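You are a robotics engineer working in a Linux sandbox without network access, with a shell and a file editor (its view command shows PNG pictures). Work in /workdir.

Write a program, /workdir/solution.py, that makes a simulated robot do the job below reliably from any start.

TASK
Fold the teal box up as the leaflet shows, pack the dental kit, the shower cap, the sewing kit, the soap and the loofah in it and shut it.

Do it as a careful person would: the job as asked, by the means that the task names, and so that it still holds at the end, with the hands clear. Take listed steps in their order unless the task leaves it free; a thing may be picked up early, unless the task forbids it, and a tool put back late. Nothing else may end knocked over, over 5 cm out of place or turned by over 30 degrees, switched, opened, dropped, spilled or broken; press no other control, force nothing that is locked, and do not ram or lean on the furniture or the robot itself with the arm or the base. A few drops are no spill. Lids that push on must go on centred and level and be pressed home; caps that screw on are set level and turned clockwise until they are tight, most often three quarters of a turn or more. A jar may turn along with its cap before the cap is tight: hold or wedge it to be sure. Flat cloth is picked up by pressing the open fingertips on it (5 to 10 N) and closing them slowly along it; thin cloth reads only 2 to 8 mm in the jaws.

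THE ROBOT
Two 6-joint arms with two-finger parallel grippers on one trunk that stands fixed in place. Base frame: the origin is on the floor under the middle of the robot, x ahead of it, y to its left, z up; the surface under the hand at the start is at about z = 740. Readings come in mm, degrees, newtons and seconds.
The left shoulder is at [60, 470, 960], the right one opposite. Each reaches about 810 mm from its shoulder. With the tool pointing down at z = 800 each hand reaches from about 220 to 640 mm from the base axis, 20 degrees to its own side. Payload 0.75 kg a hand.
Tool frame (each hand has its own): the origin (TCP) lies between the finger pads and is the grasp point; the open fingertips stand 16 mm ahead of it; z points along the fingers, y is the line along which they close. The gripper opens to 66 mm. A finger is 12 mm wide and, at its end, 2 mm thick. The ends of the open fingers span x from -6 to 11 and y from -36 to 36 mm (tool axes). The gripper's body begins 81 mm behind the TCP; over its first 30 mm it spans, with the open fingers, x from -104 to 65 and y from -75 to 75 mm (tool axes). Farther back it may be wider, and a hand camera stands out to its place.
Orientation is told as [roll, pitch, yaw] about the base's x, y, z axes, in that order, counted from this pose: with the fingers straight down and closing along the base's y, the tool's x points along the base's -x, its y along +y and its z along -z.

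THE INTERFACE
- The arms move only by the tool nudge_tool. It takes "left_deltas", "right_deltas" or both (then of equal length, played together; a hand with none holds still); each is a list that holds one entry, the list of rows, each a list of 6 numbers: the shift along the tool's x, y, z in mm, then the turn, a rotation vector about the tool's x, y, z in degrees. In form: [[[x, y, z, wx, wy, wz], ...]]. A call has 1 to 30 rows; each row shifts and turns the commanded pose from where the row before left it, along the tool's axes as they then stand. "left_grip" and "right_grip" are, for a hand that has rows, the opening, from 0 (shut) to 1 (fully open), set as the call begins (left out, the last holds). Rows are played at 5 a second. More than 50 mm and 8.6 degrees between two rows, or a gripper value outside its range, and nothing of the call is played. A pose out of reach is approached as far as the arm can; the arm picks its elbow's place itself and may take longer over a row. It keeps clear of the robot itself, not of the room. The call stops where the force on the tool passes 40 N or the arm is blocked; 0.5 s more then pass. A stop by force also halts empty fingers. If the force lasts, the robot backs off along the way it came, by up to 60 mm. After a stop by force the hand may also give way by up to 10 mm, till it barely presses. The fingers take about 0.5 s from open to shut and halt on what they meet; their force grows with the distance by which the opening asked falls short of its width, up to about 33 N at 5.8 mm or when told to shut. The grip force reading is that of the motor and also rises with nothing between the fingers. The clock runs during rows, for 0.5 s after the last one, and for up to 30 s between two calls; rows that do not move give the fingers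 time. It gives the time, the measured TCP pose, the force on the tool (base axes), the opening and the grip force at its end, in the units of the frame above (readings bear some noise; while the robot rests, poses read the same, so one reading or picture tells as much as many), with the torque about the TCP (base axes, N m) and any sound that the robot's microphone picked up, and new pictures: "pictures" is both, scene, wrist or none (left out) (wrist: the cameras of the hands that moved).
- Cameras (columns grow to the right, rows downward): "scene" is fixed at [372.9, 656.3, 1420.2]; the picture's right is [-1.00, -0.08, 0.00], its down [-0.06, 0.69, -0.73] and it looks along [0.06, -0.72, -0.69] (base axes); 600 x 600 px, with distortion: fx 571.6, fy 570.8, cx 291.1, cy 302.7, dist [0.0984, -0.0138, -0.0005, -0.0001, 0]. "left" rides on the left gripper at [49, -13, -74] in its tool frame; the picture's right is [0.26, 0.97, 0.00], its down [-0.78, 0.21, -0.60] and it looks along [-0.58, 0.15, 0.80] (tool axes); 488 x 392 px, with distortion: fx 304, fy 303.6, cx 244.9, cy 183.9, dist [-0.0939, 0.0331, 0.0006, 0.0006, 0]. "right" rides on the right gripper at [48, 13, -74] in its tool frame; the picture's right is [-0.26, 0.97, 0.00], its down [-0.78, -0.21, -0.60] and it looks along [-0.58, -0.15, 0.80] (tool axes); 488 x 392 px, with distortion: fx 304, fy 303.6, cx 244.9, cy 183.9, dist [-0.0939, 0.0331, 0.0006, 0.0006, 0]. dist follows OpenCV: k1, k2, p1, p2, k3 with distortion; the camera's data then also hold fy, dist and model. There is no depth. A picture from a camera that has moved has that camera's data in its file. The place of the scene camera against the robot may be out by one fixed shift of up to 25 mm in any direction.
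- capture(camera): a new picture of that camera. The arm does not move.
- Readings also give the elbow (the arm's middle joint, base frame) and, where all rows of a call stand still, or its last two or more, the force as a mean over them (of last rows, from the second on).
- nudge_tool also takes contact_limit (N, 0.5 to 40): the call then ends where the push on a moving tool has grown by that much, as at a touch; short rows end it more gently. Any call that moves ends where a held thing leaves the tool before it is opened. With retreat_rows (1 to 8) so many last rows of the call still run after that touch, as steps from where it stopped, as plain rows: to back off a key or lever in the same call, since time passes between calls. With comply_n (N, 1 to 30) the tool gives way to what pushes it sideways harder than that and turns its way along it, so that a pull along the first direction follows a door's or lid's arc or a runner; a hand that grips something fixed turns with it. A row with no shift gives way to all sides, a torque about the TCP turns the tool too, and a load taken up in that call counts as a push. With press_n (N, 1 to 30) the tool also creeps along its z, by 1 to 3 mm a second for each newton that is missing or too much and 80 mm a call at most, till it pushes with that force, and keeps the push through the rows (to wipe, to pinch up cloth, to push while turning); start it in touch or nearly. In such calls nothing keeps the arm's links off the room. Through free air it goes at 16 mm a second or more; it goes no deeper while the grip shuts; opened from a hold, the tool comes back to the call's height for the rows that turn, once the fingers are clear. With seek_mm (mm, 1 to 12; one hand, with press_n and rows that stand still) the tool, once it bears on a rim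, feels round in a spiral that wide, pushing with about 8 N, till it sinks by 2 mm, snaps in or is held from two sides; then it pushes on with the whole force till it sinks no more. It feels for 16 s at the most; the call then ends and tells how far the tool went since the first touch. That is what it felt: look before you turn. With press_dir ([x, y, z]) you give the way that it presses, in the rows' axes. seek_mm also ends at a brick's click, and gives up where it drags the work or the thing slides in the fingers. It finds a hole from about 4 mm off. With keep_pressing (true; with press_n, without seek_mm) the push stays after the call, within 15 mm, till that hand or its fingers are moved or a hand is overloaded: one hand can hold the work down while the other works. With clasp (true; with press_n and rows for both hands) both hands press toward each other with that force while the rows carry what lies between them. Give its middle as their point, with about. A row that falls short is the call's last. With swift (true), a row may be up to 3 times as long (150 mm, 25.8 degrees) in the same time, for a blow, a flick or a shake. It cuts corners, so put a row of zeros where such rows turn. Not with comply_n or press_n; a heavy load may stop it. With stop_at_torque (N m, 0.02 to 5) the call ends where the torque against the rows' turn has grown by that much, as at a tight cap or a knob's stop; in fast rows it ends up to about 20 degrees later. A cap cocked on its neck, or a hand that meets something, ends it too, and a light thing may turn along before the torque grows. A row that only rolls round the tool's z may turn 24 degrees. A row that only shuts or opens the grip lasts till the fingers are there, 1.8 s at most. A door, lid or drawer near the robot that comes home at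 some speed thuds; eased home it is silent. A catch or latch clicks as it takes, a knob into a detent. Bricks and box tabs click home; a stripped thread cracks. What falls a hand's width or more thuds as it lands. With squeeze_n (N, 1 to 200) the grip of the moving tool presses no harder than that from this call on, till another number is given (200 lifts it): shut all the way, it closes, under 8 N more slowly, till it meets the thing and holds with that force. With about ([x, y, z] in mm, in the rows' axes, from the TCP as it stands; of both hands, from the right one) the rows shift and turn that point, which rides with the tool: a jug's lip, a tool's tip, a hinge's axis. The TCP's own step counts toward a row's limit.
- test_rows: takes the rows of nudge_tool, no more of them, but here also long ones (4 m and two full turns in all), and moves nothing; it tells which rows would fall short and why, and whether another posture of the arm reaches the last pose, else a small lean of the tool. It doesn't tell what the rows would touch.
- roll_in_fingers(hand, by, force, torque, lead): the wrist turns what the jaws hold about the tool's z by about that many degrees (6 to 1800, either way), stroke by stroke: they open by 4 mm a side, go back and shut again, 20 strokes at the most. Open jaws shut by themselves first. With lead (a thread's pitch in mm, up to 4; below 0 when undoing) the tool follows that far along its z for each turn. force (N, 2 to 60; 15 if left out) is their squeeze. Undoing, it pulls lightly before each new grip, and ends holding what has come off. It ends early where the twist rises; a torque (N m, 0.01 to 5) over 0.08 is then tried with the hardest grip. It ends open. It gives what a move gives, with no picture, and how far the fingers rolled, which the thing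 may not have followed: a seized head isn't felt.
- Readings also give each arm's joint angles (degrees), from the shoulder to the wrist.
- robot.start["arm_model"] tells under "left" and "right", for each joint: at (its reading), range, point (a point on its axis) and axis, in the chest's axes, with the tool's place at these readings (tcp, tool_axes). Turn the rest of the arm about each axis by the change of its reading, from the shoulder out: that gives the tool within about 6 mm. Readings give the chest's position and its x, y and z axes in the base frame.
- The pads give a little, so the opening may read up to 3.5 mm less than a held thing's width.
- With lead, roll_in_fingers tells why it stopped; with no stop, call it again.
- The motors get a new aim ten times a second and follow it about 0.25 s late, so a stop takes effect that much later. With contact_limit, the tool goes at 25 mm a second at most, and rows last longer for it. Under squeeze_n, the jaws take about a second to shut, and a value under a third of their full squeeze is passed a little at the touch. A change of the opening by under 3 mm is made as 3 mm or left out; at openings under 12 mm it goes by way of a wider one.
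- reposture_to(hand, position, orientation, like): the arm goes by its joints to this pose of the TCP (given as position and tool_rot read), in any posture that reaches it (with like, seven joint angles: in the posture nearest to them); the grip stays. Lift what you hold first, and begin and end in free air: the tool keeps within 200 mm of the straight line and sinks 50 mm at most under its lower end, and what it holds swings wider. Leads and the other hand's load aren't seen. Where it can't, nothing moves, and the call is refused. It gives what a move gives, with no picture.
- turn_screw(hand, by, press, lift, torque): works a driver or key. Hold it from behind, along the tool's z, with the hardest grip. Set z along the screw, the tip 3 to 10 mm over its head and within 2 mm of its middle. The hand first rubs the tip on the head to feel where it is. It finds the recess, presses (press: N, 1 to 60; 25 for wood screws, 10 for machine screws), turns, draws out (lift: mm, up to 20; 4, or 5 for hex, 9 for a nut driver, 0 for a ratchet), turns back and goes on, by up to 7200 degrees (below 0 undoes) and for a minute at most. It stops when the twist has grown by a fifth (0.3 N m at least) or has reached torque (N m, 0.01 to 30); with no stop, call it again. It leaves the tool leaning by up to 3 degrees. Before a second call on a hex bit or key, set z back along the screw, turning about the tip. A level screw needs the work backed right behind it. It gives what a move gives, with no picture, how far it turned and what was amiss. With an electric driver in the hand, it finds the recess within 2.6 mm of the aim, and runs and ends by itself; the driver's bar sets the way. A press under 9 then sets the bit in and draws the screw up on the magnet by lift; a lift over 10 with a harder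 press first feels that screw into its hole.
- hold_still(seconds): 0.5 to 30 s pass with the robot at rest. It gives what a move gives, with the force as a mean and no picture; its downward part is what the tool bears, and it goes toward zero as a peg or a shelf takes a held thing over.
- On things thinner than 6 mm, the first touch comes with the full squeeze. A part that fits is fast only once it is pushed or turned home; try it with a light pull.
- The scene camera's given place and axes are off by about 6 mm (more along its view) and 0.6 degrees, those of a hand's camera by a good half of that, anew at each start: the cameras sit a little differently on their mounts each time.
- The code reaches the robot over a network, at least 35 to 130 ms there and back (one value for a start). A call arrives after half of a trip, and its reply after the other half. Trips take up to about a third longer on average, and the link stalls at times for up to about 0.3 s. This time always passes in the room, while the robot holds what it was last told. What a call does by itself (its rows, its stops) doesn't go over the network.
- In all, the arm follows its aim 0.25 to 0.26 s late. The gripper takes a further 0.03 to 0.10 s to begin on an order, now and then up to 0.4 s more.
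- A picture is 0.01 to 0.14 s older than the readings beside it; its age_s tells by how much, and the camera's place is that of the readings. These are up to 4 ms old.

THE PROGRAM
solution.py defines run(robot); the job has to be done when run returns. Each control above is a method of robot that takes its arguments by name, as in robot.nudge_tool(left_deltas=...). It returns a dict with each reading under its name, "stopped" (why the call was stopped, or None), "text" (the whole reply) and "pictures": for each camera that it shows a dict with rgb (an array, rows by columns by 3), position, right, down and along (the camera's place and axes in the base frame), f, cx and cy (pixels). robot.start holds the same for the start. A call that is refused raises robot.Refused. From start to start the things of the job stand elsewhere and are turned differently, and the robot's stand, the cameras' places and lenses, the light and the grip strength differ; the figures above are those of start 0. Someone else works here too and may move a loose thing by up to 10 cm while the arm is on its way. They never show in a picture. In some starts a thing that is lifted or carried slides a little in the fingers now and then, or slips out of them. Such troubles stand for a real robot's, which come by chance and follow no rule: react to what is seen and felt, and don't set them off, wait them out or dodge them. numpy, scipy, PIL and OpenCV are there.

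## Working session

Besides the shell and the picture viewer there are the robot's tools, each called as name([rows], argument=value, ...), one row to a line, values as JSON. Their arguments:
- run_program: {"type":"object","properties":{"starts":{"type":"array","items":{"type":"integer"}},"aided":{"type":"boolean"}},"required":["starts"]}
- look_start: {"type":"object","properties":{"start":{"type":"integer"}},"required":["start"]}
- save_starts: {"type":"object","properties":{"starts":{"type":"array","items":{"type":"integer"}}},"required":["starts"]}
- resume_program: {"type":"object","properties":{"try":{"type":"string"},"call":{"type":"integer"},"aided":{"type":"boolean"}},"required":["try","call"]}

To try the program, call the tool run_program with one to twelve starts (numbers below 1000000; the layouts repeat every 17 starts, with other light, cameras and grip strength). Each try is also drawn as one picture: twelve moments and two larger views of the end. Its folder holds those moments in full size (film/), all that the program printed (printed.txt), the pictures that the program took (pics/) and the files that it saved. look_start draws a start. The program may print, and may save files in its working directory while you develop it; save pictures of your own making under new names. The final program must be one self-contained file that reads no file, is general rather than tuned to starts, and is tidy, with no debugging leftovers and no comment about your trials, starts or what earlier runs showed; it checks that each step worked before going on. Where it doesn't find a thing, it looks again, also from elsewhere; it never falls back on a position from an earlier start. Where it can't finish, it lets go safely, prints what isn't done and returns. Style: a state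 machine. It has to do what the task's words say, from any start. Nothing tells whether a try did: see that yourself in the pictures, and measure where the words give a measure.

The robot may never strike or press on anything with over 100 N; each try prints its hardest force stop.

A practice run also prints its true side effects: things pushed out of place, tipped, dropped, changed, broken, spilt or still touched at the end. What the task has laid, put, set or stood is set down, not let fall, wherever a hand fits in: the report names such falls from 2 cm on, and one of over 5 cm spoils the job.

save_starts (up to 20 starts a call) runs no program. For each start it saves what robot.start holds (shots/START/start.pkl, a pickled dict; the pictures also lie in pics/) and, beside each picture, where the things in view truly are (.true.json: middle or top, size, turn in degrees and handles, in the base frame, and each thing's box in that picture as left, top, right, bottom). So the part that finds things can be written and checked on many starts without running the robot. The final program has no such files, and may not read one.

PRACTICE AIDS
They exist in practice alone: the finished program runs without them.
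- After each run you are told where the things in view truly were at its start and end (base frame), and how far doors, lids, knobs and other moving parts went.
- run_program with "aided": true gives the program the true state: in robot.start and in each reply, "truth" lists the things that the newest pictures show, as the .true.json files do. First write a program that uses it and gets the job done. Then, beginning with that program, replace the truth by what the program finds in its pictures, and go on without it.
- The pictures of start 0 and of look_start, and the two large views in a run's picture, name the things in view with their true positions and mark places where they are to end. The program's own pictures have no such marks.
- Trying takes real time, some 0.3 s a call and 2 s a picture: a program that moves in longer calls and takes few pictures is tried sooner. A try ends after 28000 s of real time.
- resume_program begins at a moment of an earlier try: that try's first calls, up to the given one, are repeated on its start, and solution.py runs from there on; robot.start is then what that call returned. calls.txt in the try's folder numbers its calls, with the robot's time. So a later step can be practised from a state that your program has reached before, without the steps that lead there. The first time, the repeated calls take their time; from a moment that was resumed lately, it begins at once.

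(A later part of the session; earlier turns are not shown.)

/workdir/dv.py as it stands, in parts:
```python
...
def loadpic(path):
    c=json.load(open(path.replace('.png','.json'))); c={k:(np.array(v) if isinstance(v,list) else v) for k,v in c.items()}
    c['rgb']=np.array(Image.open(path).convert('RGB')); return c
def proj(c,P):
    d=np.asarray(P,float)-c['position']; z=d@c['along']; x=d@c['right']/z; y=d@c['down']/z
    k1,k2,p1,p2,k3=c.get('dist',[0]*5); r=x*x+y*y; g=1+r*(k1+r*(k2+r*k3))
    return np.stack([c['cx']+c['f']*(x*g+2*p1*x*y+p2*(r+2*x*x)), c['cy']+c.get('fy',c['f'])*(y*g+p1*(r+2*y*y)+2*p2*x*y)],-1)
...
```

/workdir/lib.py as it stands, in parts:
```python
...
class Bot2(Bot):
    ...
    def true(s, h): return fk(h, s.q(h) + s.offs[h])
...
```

```bash
cd /workdir && cat dv.py an2.py an3.py an9.py world.py an10.py l2.sh mont.py
```

```text
import json, pickle, numpy as np, cv2
from PIL import Image
def loadpic(path):
    c=json.load(open(path.replace('.png','.json'))); c={k:(np.array(v) if isinstance(v,list) else v) for k,v in c.items()}
    c['rgb']=np.array(Image.open(path).convert('RGB')); return c
def proj(c,P):
    d=np.asarray(P,float)-c['position']; z=d@c['along']; x=d@c['right']/z; y=d@c['down']/z
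    k1,k2,p1,p2,k3=c.get('dist',[0]*5); r=x*x+y*y; g=1+r*(k1+r*(k2+r*k3))
    return np.stack([c['cx']+c['f']*(x*g+2*p1*x*y+p2*(r+2*x*x)), c['cy']+c.get('fy',c['f'])*(y*g+p1*(r+2*y*y)+2*p2*x*y)],-1)
def rect(c,cx,cy,yaw,xr,yr,s=3,z=743):
    a=np.radians(yaw); X,Y=np.meshgrid(np.arange(xr[0],xr[1],1/s),np.arange(yr[1],yr[0],-1/s))
    P=np.stack([cx+X*np.cos(a)-Y*np.sin(a),cy+X*np.sin(a)+Y*np.cos(a),0*X+z],-1)
    uv=proj(c,P).astype(np.float32)
    im=cv2.remap(c['rgb'],uv[...,0],uv[...,1],cv2.INTER_CUBIC)
    return im
def grid(im,xr,yr,s,step=20):
    im=im.copy()
    for x in range(int(np.ceil(xr[0]/step))*step,xr[1],step):
        for y in range(int(np.ceil(yr[0]/step))*step,yr[1],step):
            cv2.circle(im,(int((x-xr[0])*s),int((yr[1]-y)*s)),1,(255,0,0),-1)
        cv2.putText(im,str(x),(int((x-xr[0])*s)-10,10),0,0.35,(255,0,0))
    for y in range(int(np.ceil(yr[0]/step))*step,yr[1],step):
        cv2.putText(im,str(y),(0,int((yr[1]-y)*s)+3),0,0.35,(255,0,0))
    return im
from lib import *
from dv import proj
import pickle
from scipy.optimize import least_squares
from scipy.ndimage import map_coordinates
np.set_printoptions(precision=2)
# right half of outline, counter-clockwise (inside on left)
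half=[(0,-194.5),(40,-194.5),(41,-197.5),(72,-197.5),(73,-194.5),(96.5,-194.5),(98.5,-144.4),(98.5,-137.6),(101.5,-137.6),(101.5,-86.5),(104.5,-83),(104.5,-143),(141,-143),(151,-122),(151,-83),(153,-83),(153,83),(151,83),(151,122),(141,143),(104.5,143),(104.5,83),(101.5,86.5),(101.5,137.6),(98,137.6),(98,143),(105,144),(118,156),(131,172),(141,190),(141,275),(98,292),(98,301),(92,301),(80,344),(0,344)]
slot=[(38,-82.5),(38,-77.5),(74,-77.5),(74,-82.5),(38,-82.5)]
def samples(step=3):
    P=[];N=[];I=[]
    k=0
    for poly in (half,slot):
        for a,b in zip(poly[:-1],poly[1:]):
            a=np.array(a,float);b=np.array(b,float);L=np.linalg.norm(b-a);t=(b-a)/L
            if L>6:
              for s in np.arange(2.5,L-2.4,step):
                for m in (1,-1):
                    P.append([m*(a+t*s)[0],(a+t*s)[1],3]);N.append([m*t[1],-t[0],0]);I.append((k,s/L))
            k+=1
    return np.array(P),np.array(N),np.array(I)
P,N,I=samples()
def camT(c): return T(c['position'],Rot.from_matrix(np.column_stack([c['right'],c['down'],c['along']])).as_matrix())
def setT(c,M): return dict(c,position=M[:3,3],right=M[:3,0],down=M[:3,1],along=M[:3,2])
def X(x): return T(x[:3],Rot.from_rotvec(np.radians(x[3:6])).as_matrix())
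def search(c,W,Nw,rng):
    im=c['rgb'].astype(float); f=cv2.GaussianBlur(im[...,1]-im[...,0],(0,0),.6); br=im.mean(2)
    u=proj(c,W); tg=np.cross([0,0,1.],Nw); t=proj(c,W+tg*.5)-u; t/=np.linalg.norm(t,axis=1)[:,None]; n=np.c_[t[:,1],-t[:,0]]
    n*=np.sign(((proj(c,W+Nw*.5)-u)*n).sum(1))[:,None]
    s=np.arange(-rng-4,rng+4.1,.5); U=u[:,None]+s[None,:,None]*n[:,None]
    ok=(U[...,0].min(1)>1)&(U[...,0].max(1)<im.shape[1]-2)&(U[...,1].min(1)>1)&(U[...,1].max(1)<im.shape[0]-2)&((W-c['position'])@c['along']>30)
    v=map_coordinates(f,[U[...,1],U[...,0]],order=1); b=map_coordinates(br,[U[...,1],U[...,0]],order=1)
    g=v[:,:-4]-v[:,4:]; g=g[:,6:-6]; k=np.clip(g.argmax(1),1,g.shape[1]-2); r=np.arange(len(k))
    a0,a1,a2=g[r,k-1],g[r,k],g[r,k+1]; off=s[k+8]+.5*np.clip((a0-a2)/(2*(a0-2*a1+a2)-1e-9),-1,1)
    ok&=(a1>15)&(b[r,k+16]>60)&(v[r,k+2]>25)
    return ok,u+off[:,None]*n,n
def fit(c,B,pose):
    C=camT(c); x=np.zeros(6); W=ap(B,P); Nw=N@B[:3,:3].T
    cam=lambda x:setT(c,pose@X(x)@inv(pose)@C)
    for rng in (30,20,12,8,5,3,3):
        ok,u,n=search(cam(x),W,Nw,rng)
        if ok.sum()<30: return None
        res=lambda x:np.r_[((proj(cam(x),W[ok])-u[ok])*n[ok]).sum(1),x[:3]/10,x[3:]/5]
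        r=least_squares(res,x,loss='soft_l1' if rng>6 else 'cauchy',f_scale=.7); x=r.x
    cov=np.linalg.inv(r.jac.T@r.jac)
    return x,ok,u,n,cam(x),np.median(abs(r.fun)),np.sqrt(np.diag(cov))
if __name__=='__main__':
  out=[]
  for s in (0,7):
    log=pickle.load(open(f'runs/005_start{s}/log.pkl','rb'))
    for l in log:
        if l['pic'] is None: continue
        o=fit(l['pic'],l['box'],l['pose'])
        if o is None: continue
        out.append((s,l,o))
        if len(out)%3==0: print(s,l['h'][0],o[0],o[1].sum(),'%.2f'%o[5],o[6][[0,2,3]],ik(l['h'],l['pose'])[0].round())
  pickle.dump(out,open('fit2.pkl','wb'))
from an2 import *
out=pickle.load(open('fit2.pkl','rb'))
logs={s:pickle.load(open(f'runs/005_start{s}/log.pkl','rb')) for s in (0,7)}
def play(s,h):
    L=[l for l in logs[s] if l['h']==h]; q=np.array([ik(h,l['pose'])[0] for l in L]); b=np.zeros(6); o={}
    for k in range(len(L)):
        d=q[k]-q[k-1] if k else 0*q[0]
        b=np.clip(b+d/.3,-1,1); o[tuple(L[k]['pose'][:3,3])]=b.copy()
    return o
segres={}
for s in (0,7):
  for h in SH:
    pl=play(s,h)
    D=[(l,o,ik(h,l['pose'])[0]) for s_,l,o in out if s_==s and l['h']==h]
    G=[grav(h,q) for _,_,q in D]; Bk=[pl[tuple(l['pose'][:3,3])] for l,_,_ in D]
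    def model(x,k):
        l,o,q=D[k]; dq=x[:6]+x[6:12]*G[k]+x[12:18]*Bk[k]
        true=fk(h,q+dq)@inv(fk(h,q))@l['pose']
        return true,setT(l['pic'],true@X(x[18:24])@inv(l['pose'])@camT(l['pic'])), l['box']@X([x[24],x[25],0,0,0,x[26]])
    for name,sg in (('off',[2]*6+[1e-3]*12),('off+flex',[2]*6+[0,.1,.3,2,2,2]+[1e-3]*6),('all',[2]*6+[0,.1,.3,2,2,2]+[.5]*6)):
        sig=np.maximum(1e-3,np.r_[sg,2,2,2,.3,.3,.3,.3,.3,.3]); x=np.zeros(27)
        obs=[o[1:4] for _,o,_ in D]
        for it in range(2):
            def res(x):
                r=[]
                for k in range(len(D)):
                    _,c,B=model(x,k); ok,u,n=obs[k]; r.append(((proj(c,ap(B,P[ok]))-u[ok])*n[ok]).sum(1)*.2)
                return np.r_[np.concatenate(r),x/sig]
            r=least_squares(res,x,loss='soft_l1',f_scale=.15,x_scale=sig,max_nfev=12); x=r.x
            obs=[search(model(x,k)[1],ap(model(x,k)[2],P),N@model(x,k)[2][:3,:3].T,6) for k in range(len(D))]
        print(s,h,name,'med %.2f 90%% %.2f'%tuple(np.percentile(abs(r.fun[:-27])*5,[50,90])),x[:6],x[6:12] if name!='off' else '',x[12:18] if name=='all' else '',x[18:24],x[24:])
    for k in range(len(D)):
        _,c,B=model(x,k); ok,u,n=obs[k]; W=ap(B,P[ok]); Nw=N[ok]@B[:3,:3].T
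        e=((u[ok]-proj(c,W))*n[ok]).sum(1)/((proj(c,W+Nw)-proj(c,W))*n[ok]).sum(1)
        for i,v in zip(I[ok],e): segres.setdefault(int(i[0]),[]).append((i[1],v))
segs=[(a,b) for poly in (half,slot) for a,b in zip(poly[:-1],poly[1:])]
for k,v in sorted(segres.items()):
    v=np.array(v); print(segs[k],len(v),'%.1f %.1f'%(np.median(v[v[:,0]<=np.median(v[:,0]),1]),np.median(v[v[:,0]>=np.median(v[:,0]),1])))
from dv import *
from core import *
from an2 import half
L=pickle.load(open('layouts.pkl','rb'))
def sample(c,img,P):
    uv=proj(c,P); d=P-c['position']; z=d@c['along']; ok=(z>.5*norm(d))&(uv>=0).all(-1)&(uv[...,0]<img.shape[1]-1)&(uv[...,1]<img.shape[0]-1)
    uv=np.where(ok[...,None],uv,0).astype(int); return img[uv[...,1],uv[...,0]]*ok
T=np.array([(-101,50),(-125,50),(-80,50),(101,30),(101,65),(-152,140),(-52,130),(52,125),(152,150),(-152,222),(-52,228),(52,226),(152,228)])
W=np.array([(-185,30),(-185,70),(0,30),(0,70),(40,45),(180,30),(180,70),(-100,112),(0,140),(100,150),(-100,192),(0,195),(100,192),(100,280),(170,280)])
face=shift(y=-96.5)@rot('x',60)
T,W=[apply(face,np.c_[p,0*p[:,0]]) for p in (T,W)]
out={}; ims=[]
for s in range(17):
    c=loadpic(f'shots/{s}/pics/000_scene.png'); c['position']=L[s][0]; al=L[s][1]
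    cams=[c]+[loadpic(f'shots/{s}/pics/000_{h}.png') for h in HANDS]
    def score(G,blur,cams):
        M=shift(G[:,0],G[:,1],740)@rot('z',G[:,2]); sc=0
        for c in cams:
            R,Gc,B=np.moveaxis(c['rgb'].astype(np.float32),-1,0); teal=((np.minimum(Gc,B+10)-R)/(Gc+20)>.1).astype(np.float32); white=((np.minimum(R,B)>90)*(1-teal)).astype(np.float32)
            teal,white=[cv2.GaussianBlur(i,(0,0),blur) for i in (teal,white)]
            sc=sc+sample(c,teal-.3*white,apply(M,T)).mean(1)*2+sample(c,.2*white-2*teal,apply(M,W)).mean(1)
        return sc
    G=np.array(list(itertools.product(range(400,900,15),range(-200,700,15),range(-120,0,5))),float)
    g=G[score(G,3,cams[:1]).argmax()]; G=g+np.array(list(itertools.product(range(-15,16,3),range(-15,16,3),range(-5,6))))
    sc=score(G,2,cams[:1]); g=G[sc.argmax()]; out[s]=g; print(s,g,round(sc.max(),2),al.get('sundries board',{}).get('centre'),al.get('sundries board',{}).get('yaw'),al.get('soap',{}).get('yaw'))
    xr=(0,900); yr=(-300,700); k=.33
    if s in (0,1,4,7,15): yr=(-500,500)
    im=rect(c,0,0,0,xr,yr,k,741).copy()
    P=lambda x,y:(int((x-xr[0])*k),int((yr[1]-y)*k))
    for x in range(0,900,100):
        for y in range(-500,701,100): cv2.drawMarker(im,P(x,y),(255,0,0) if y else (255,255,0),0,3)
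    cv2.polylines(im,[np.array([P(*p[:2]) for p in apply(shift(*g[:2])@rot('z',g[2]),[(-210,-96,0),(210,-96,0),(210,96,0),(-210,96,0)])])],True,(255,0,255),1)
    cv2.putText(im,str(s),(5,15),0,.6,(255,255,255),2); ims.append(im)
pickle.dump(out,open('leaflets.pkl','wb'))
ims.append(0*ims[0])
Image.fromarray(np.vstack([np.hstack(ims[i:i+6]) for i in (0,6,12)])).save('v/a.png')
import pickle
LEAF = pickle.load(open('/workdir/leaflets.pkl', 'rb'))
BOARD = {0: (359,-322,85), 1: (309,-355,158), 2: (530,-71,-25), 3: (545,-130,-136), 4: (501,-302,-2), 5: (542,-89,-137), 6: (501,-42,142), 7: (425,-362,101), 8: (530,-60,-54), 9: (540,5,-68), 10: (580,-50,31), 11: (560,-110,-139), 12: (580,55,133), 13: (595,-5,-32), 14: (545,-10,-19), 15: (475,-355,-118), 16: (551,-56,-68)}
BOX = {0: (330,3,-4), 1: (349,67,-27), 4: (421,94,26), 7: (379,50,11), 15: (381,82,17), 2: (274,194,43), 3: (317,129,52), 5: (270,149,43), 6: (290,231,44), 8: (287,174,38), 9: (312,274,55), 10: (301,294,48), 11: (308,230,29), 12: (296,210,80), 13: (307,138,56), 14: (302,229,54), 16: (304,206,80)}
EDGE = {s: (0, 190) if s in (0, 1, 4, 7, 15) else (45, 310 / 2 ** .5) for s in range(17)}
from dev import *
from world import *
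from an2 import half
import time
I=np.eye(4); MID=(0,0,16)
def flat(g,z=TABLE): g=np.asarray(g,float); return shift(g[...,0],g[...,1],z)@rot('z',g[...,2])
def edge_keys(F,L,v,s,f): return [pad(F,L+6,v,0,7,3*s,-10*s,(-6*s,33,16),f),pad(F,L-2,v+12*s,3,7,-16*s,10*s,(6*s,33,16),f)]
def side_op(F,L,vs):
    r=L-13
    return [(edge_keys(F,L,v,s,f)+[pad(F,1.5,v+6*s,r,8,-16*s,0,flip=f),pad(F,-r,v+6*s,8,25,-16*s,0,flip=f)],apply(F,[L,v,0]),F[:3,0]) for v in vs for s in (1,-1) for f in (1,-1)]
def ear_op(sx,sy):
    F=rot('z',90-90*sx)
    return [([pad(F,x,y*sy*sx,14,8,r,20*sx*sy,flip=f) for x,y in ((125,122),(67,100),(76,62))],None,None) for r in (-20,-10,0,10,20) for f in (1,-1)]
FF=rot('z',-90)@shift(86.5); FB=rot('z',90)@shift(86.5)
def grid(xs,ys): return [(x,y) for x in xs for y in ys]
base=grid((-60,-30,0,30,60),(-60,-30,0,30,60))
ops={}
for sx in (1,-1):
    ops['side%+d'%sx]=(side_op(rot('z',90-90*sx)@shift(101.5),51.5,(-45,0,45)),[p for p in base+grid((-60,-30,0,30,60),(-110,110)) if p[0]*sx>=-30],'flat')
    ops['wing%+d'%sx]=(side_op(shift(y=233)@rot('z',90-90*sx)@shift(97),43.3,(-20,20)),[(x,y+219) for x,y in base if x*sx>=-30],'lid')
    for sy in (1,-1): ops['ear%+d%+d'%(sx,sy)]=(ear_op(sx,sy),grid((-50,0,50),(-170,-110,-50,0,50,110,170)),'sides')
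ops['front']=([(edge_keys(FF,107.7,v,s,f)+[pad(FF,0,v,42,15,-16*s,0,flip=f)],apply(FF,[107,v,0]),FF[:3,0]) for v in (-25,0,25) for s in (1,-1) for f in (1,-1)],[p for p in base if p[1]<=60],'sides')
ops['roll']=([([pad(FF,u,v,w,0,r,0,(0,-34,16),f) for u,w in ((60,75),(-39,44))],None,None) for v in (-30,0,30) for r in (-20,-10,0,10,20) for f in (1,-1)],base+grid((-50,0,50),(110,170)),'sides')
ops['back']=([(edge_keys(FB,257.5,v,s,f)+[pad(FB,170,v,170,15,-16*s,0,flip=f),pad(FB,0,v,240,8,-16*s,0,flip=f)],apply(FB,[257,v,0]),FB[:3,0]) for v in (-50,0,50) for s in (1,-1) for f in (1,-1)],base,'tray')
ops['flap']=(side_op(rot('z',90)@shift(300.7),43.3,(-45,0,45)),[(x,y+219) for x,y in base if y>=-30],'lid2')
out=np.array([(m*x,y) for m in (1,-1) for x,y in half],float)
def dense(P): return np.concatenate([np.linspace(a,b,int(norm(b-a)/25)+2) for a,b in zip(P[:-1],P[1:])])
out=np.r_[dense(out[:len(half)]),dense(out[len(half):])]
inn=out.copy(); inn[:,0]=np.where(inn[:,1]<140,np.clip(inn[:,0],-104,104),inn[:,0])
tray=inn.copy(); tray[:,1]=np.maximum(tray[:,1],-89); lid=inn.copy(); lid[:,1]=np.maximum(lid[:,1],55); lid2=lid.copy(); lid2[:,0]=np.clip(lid2[:,0],-104,104)
FOOT={k:np.c_[v,0*v[:,0]] for k,v in dict(flat=out,sides=inn,tray=tray,lid=lid,lid2=lid2).items()}
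def rect_gap(P,g,half):
    d=abs(apply(inv(flat(g)),P)[...,:2])-half; return norm(np.maximum(d,0))+np.minimum(d.max(-1),0)
G=np.array(list(itertools.product(range(200,561,20),range(-200,341,20),range(-30,101,10))),float); B=flat(G)
def one(h,M):
    return np.minimum(reach_margin(h,M)+10,deck_margin(apply(M,HAND_BALLS[:,:3]),HAND_BALLS[:,3]))
def solve(name,idx):
    var,pts,foot=ops[name]; K=np.array([v[0] for v in var])
    H=[(p,az,t,y) for p in pts for az,t in [(0,0)]+[(a,t) for a in range(0,360,45) for t in (20,35)] for y in ((0,90,180,270) if t<30 else (0,180))]
    HM=np.array([shift(*p,3)@rot('z',az)@rot('y',t)@rot('z',y)@rigid([0,0,16],DOWN) for p,az,t,y in H])
    hb=apply(HM,HAND_BALLS[:,:3]); r=HAND_BALLS[:,3]
    pair=np.array([np.min([arms_margin((apply(k,HAND_BALLS[:,:3]),r),(hb,r)) for k in v],0) for v in K])
    if foot in('sides','tray','flat'):
        low=hb[...,2]-r-58; gap=np.maximum(abs(abs(hb[...,0])-101.5)-r,np.maximum(low,abs(hb[...,1])-(143 if 'ear' in name else 90)-r))
        if foot=='tray': gap=np.minimum(gap,np.maximum(abs(hb[...,1]+83)-5-r,low))
        gap[:,[0,1,8,10,11,18]]+=25
        pair=np.minimum(pair,gap.min(1)+10)
    for i,v in enumerate(var):
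        if v[1] is not None:
            d=HM[:,:3,3]-v[1]; pair[i][abs(d[:,0]*v[2][1]-d[:,1]*v[2][0])>75]=-99
    use=pair.max(0)>=10; HM=HM[use]; pair=pair[:,use]
    best=np.full(len(G),-99.)
    for h in HANDS:
        w=np.full((len(G),len(K)),-99.); w[idx]=one(h,B[idx,None,None]@K).min(-1)
        for i in np.where(w.max(1)>=10)[0]:
            M=B[i]@HM; near=norm(M[:,:3,3]-HAND*M[:,:3,2]-SHOULDER[OTHER[h]])<596
            if not near.any(): continue
            best[i]=max(best[i],np.minimum(np.minimum(w[i][:,None],one(OTHER[h],M[near])),pair[:,near]).max())
    return best
def free(s,foot):
    P=apply(B,FOOT[foot]); a,e=EDGE[s]; c=apply(B,[[0,219 if 'lid' in foot else 0,0]])[:,0]
    m=np.minimum(rect_gap(P,BOARD[s],(90,120)).min(1),rect_gap(P,LEAF[s],(210,96)).min(1))
    return np.minimum(m,c[:,0]*cosd(a)+c[:,1]*sind(a)-e-60)
if __name__=='__main__':
    FR={f:np.array([free(s,f) for s in range(17)]) for f in FOOT}; res={}
    for name in ops:
        t=time.time(); f=ops[name][2]; ok=FR[f].max(0)>=15
        if name=='back': ok&=apply(B,FOOT[f])[...,0].min(1)>180
        res[name]=solve(name,np.where(ok)[0])
        print(name,'%.0fs'%(time.time()-t),[int(((res[name]>=12)&(FR[f][s]>=15)).sum()) for s in range(17)],flush=True)
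    pickle.dump((res,FR),open('plan.pkl','wb'))
#!/bin/bash
cd /workdir; date; ./last.sh ${1:-3} ${2:-1} ${3:-scene} | grep -v arrive | grep -vE "^(table|edge|roll|th55|arc78|arc115|arc145|held)" | sed -E 's/ (ls|rs|fw|iw|wt|lfe|rfe)=(8[89]|9[012])//g; s/^([a-z0-9]+ [lr]) (\[[^]]*\]) \2/\1 \2/' | cut -c1-190
import sys
from PIL import Image, ImageDraw
def mont(files, out, cols=3, scale=1.0):
    ims=[Image.open(f).convert('RGB') for f in files]
    w=int(max(i.width for i in ims)*scale); h=int(max(i.height for i in ims)*scale)
    rows=(len(ims)+cols-1)//cols
    W=Image.new('RGB',(w*cols,h*rows))
    for k,(f,i) in enumerate(zip(files,ims)):
        i=i.resize((int(i.width*scale),int(i.height*scale)),Image.LANCZOS)
        ImageDraw.Draw(i).text((4,4),f.split('/')[-1],fill=(255,255,0))
        W.paste(i,((k%cols)*w,(k//cols)*h))
    W.save(out)
if __name__=='__main__':
    mont(sys.argv[3:], 'v/a.png', int(sys.argv[1]), float(sys.argv[2]))
```

View /workdir/start0/pics/000_scene.png

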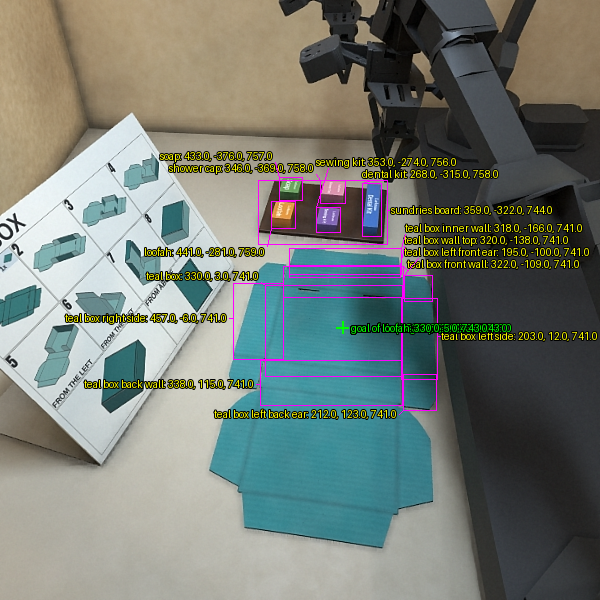

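```bash
cd /workdir && ls shots/3 shots/3/pics && python3 -c "
import json,pickle,numpy as np,cv2
from dv import *
np.set_printoptions(precision=0,suppress=True,linewidth=200)
t=json.load(open('shots/3/pics/000_scene.true.json')); print(str(t)[:900])
L=pickle.load(open('layouts.pkl','rb')); LE=pickle.load(open('leaflets.pkl','rb'))
for s in range(17):
    al=L[s][1]; c=loadpic(f'shots/{s}/pics/000_scene.png'); c['position']=L[s][0]
    hsv=cv2.cvtColor(c['rgb'],cv2.COLOR_RGB2HSV_FULL)
    o=''
    for n in ('dental kit','shower cap','sewing kit','soap','loofah'):
        if n in al:
            i=al[n]; a=np.radians(i['yaw']); sz=i['size']
            P=np.array([[x*sz[0]*np.cos(a)-y*sz[1]*np.sin(a),x*sz[0]*np.sin(a)+y*sz[1]*np.cos(a),sz[2]/2] for x in (-.4,-.2,0,.2,.4) for y in (-.38,.38)])+i['centre']
            uv=proj(c,P).round().astype(int).clip(0,599)
            o+=' %s%s%s'%(n[:2],np.median(hsv[uv[:,1],uv[:,0]],0),'' if s>1 else sz)
    print(s,LE[s],o)
"

```

```text
shots/3:
pics
start.pkl

shots/3/pics:
000_left.json
000_left.png
000_left.true.json
000_right.json
000_right.png
000_right.true.json
000_scene.json
000_scene.png
000_scene.true.json
{'time_s': 0.0, 'things': [{'name': 'teal box', 'centre': [317.0, 129.0, 741.0], 'size': [203.0, 173.0, 3.0], 'yaw': 52.0, 'tilt': 0, 'foot_top_z': [740.0, 743.0], 'box': [152, 379, 323, 453]}, {'name': 'dental kit', 'centre': [612.0, -200.0, 758.0], 'size': [150.0, 28.0, 20.0], 'yaw': -136.0, 'tilt': 0, 'foot_top_z': [748.0, 768.0], 'box': [344, 290, 415, 321]}, {'name': 'teal box inside', 'top': [316.0, 130.0, 743.0], 'size': [176.0, 136.0], 'yaw': 52.0}, {'name': 'shower cap', 'centre': [589.0, -108.0, 758.0], 'size': [50.0, 46.0, 20.0], 'yaw': -136.0, 'tilt': 0, 'foot_top_z': [748.0, 768.0], 'box': [322, 304, 355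, 328]}, {'name': 'sewing kit', 'centre': [520.0, -175.0, 756.0], 'size': [56.0, 40.0, 17.0], 'yaw': -136.0, 'tilt': 0, 'foot_top_z': [748.0, 765.0], 'box': [364, 317, 400, 342]}, {'name': 'soap', 'centre': [527.0, -45.0, 757.0], 'size': [54.0, 40.0, 19.0], 'yaw': -136.0, 'ti
0 [ 667.   43. -105.]  de[155. 149. 194.][150.0, 28.0, 20.0] sh[241.  82. 218.][50.0, 46.0, 20.0] se[186. 109. 182.][56.0, 40.0, 17.0] so[ 76.  93. 166.][54.0, 40.0, 19.0] lo[ 23. 174. 229.][56.0, 38.0, 22.0]
1 [ 670.   70. -100.]  de[155. 132. 132.][150.0, 28.0, 20.0] sh[248.  90. 207.][50.0, 46.0, 20.0] se[191. 102. 139.][56.0, 40.0, 17.0] so[ 72. 112. 156.][54.0, 40.0, 19.0] lo[ 21. 175. 204.][56.0, 38.0, 22.0]
2 [556. 445. -55.]  de[156. 132. 156.] sh[242.  84. 202.] se[187. 109. 148.] so[75. 68. 92.] lo[ 21. 162. 173.]
3 [604. 361. -38.]  de[156. 116. 130.] sh[250.  88. 194.] se[196.  85. 130.] so[ 68. 107. 147.] lo[ 21. 178. 204.]
4 [769.  22. -97.]  de[156.  94. 178.] sh[246.  70. 214.] se[14.  8. 64.] so[21. 14. 59.] lo[ 21. 176. 182.]
5 [550. 460. -40.]  de[154. 126. 144.] sh[249.  78. 202.] se[114.  52. 104.] so[ 77.  64. 184.] lo[ 24.  34. 240.]
6 [571. 514. -48.]  de[152.  29.  90.] sh[214.  47.  89.] se[186.  94. 190.] so[ 73. 104. 175.] lo[ 22. 160. 232.]
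7 [721.  97. -88.]  de[154.  16.  68.] sh[56. 22. 28.] se[192.  70.  98.] so[21. 16. 37.] lo[ 21. 176. 194.]
8 [595. 427. -46.]  de[155. 128. 160.] sh[250.  88. 229.] se[198.  92. 142.] so[ 48.  49. 120.] lo[ 20. 174. 205.]
9 [613. 415. -36.]  de[156. 122. 148.] sh[247.  82. 220.] se[196.  92. 148.] so[ 68.  99. 154.] lo[ 21. 168. 207.]
10 [703. 484. -26.]  de[154. 106. 166.] sh[251.  80. 210.] se[198.  77. 130.] so[ 66. 101. 138.] lo[ 21. 161. 188.]
11 [667. 391. -52.]  de[156. 151. 154.] sh[244.  90. 195.] se[190. 106. 145.] so[ 76.  94. 152.] lo[ 20. 160. 204.]
12 [631. 448. -46.]  de[157. 116. 172.] sh[244.  94. 199.] se[191.  93. 166.] so[ 72. 111. 138.] lo[ 20. 178. 212.]
13 [538. 457. -46.]  de[156. 145. 168.] sh[241.  83. 214.] se[189. 107. 152.] so[ 74. 105. 152.] lo[ 21. 178. 196.]
14 [610. 439. -32.]  de[155. 148. 182.] sh[246.  86. 235.] se[192. 102. 161.] so[ 71. 114. 168.] lo[ 22. 186. 212.]
15 [817. -11. -89.]  de[156. 146. 154.] sh[246.  87. 208.] se[194.  93. 140.] so[182.  14.  48.] lo[ 21. 164. 196.]
16 [460. 535. -42.]  de[156. 131. 150.] sh[243.  77. 195.] se[186.  99. 141.] so[38. 44. 44.] lo[ 20. 149. 186.]
```

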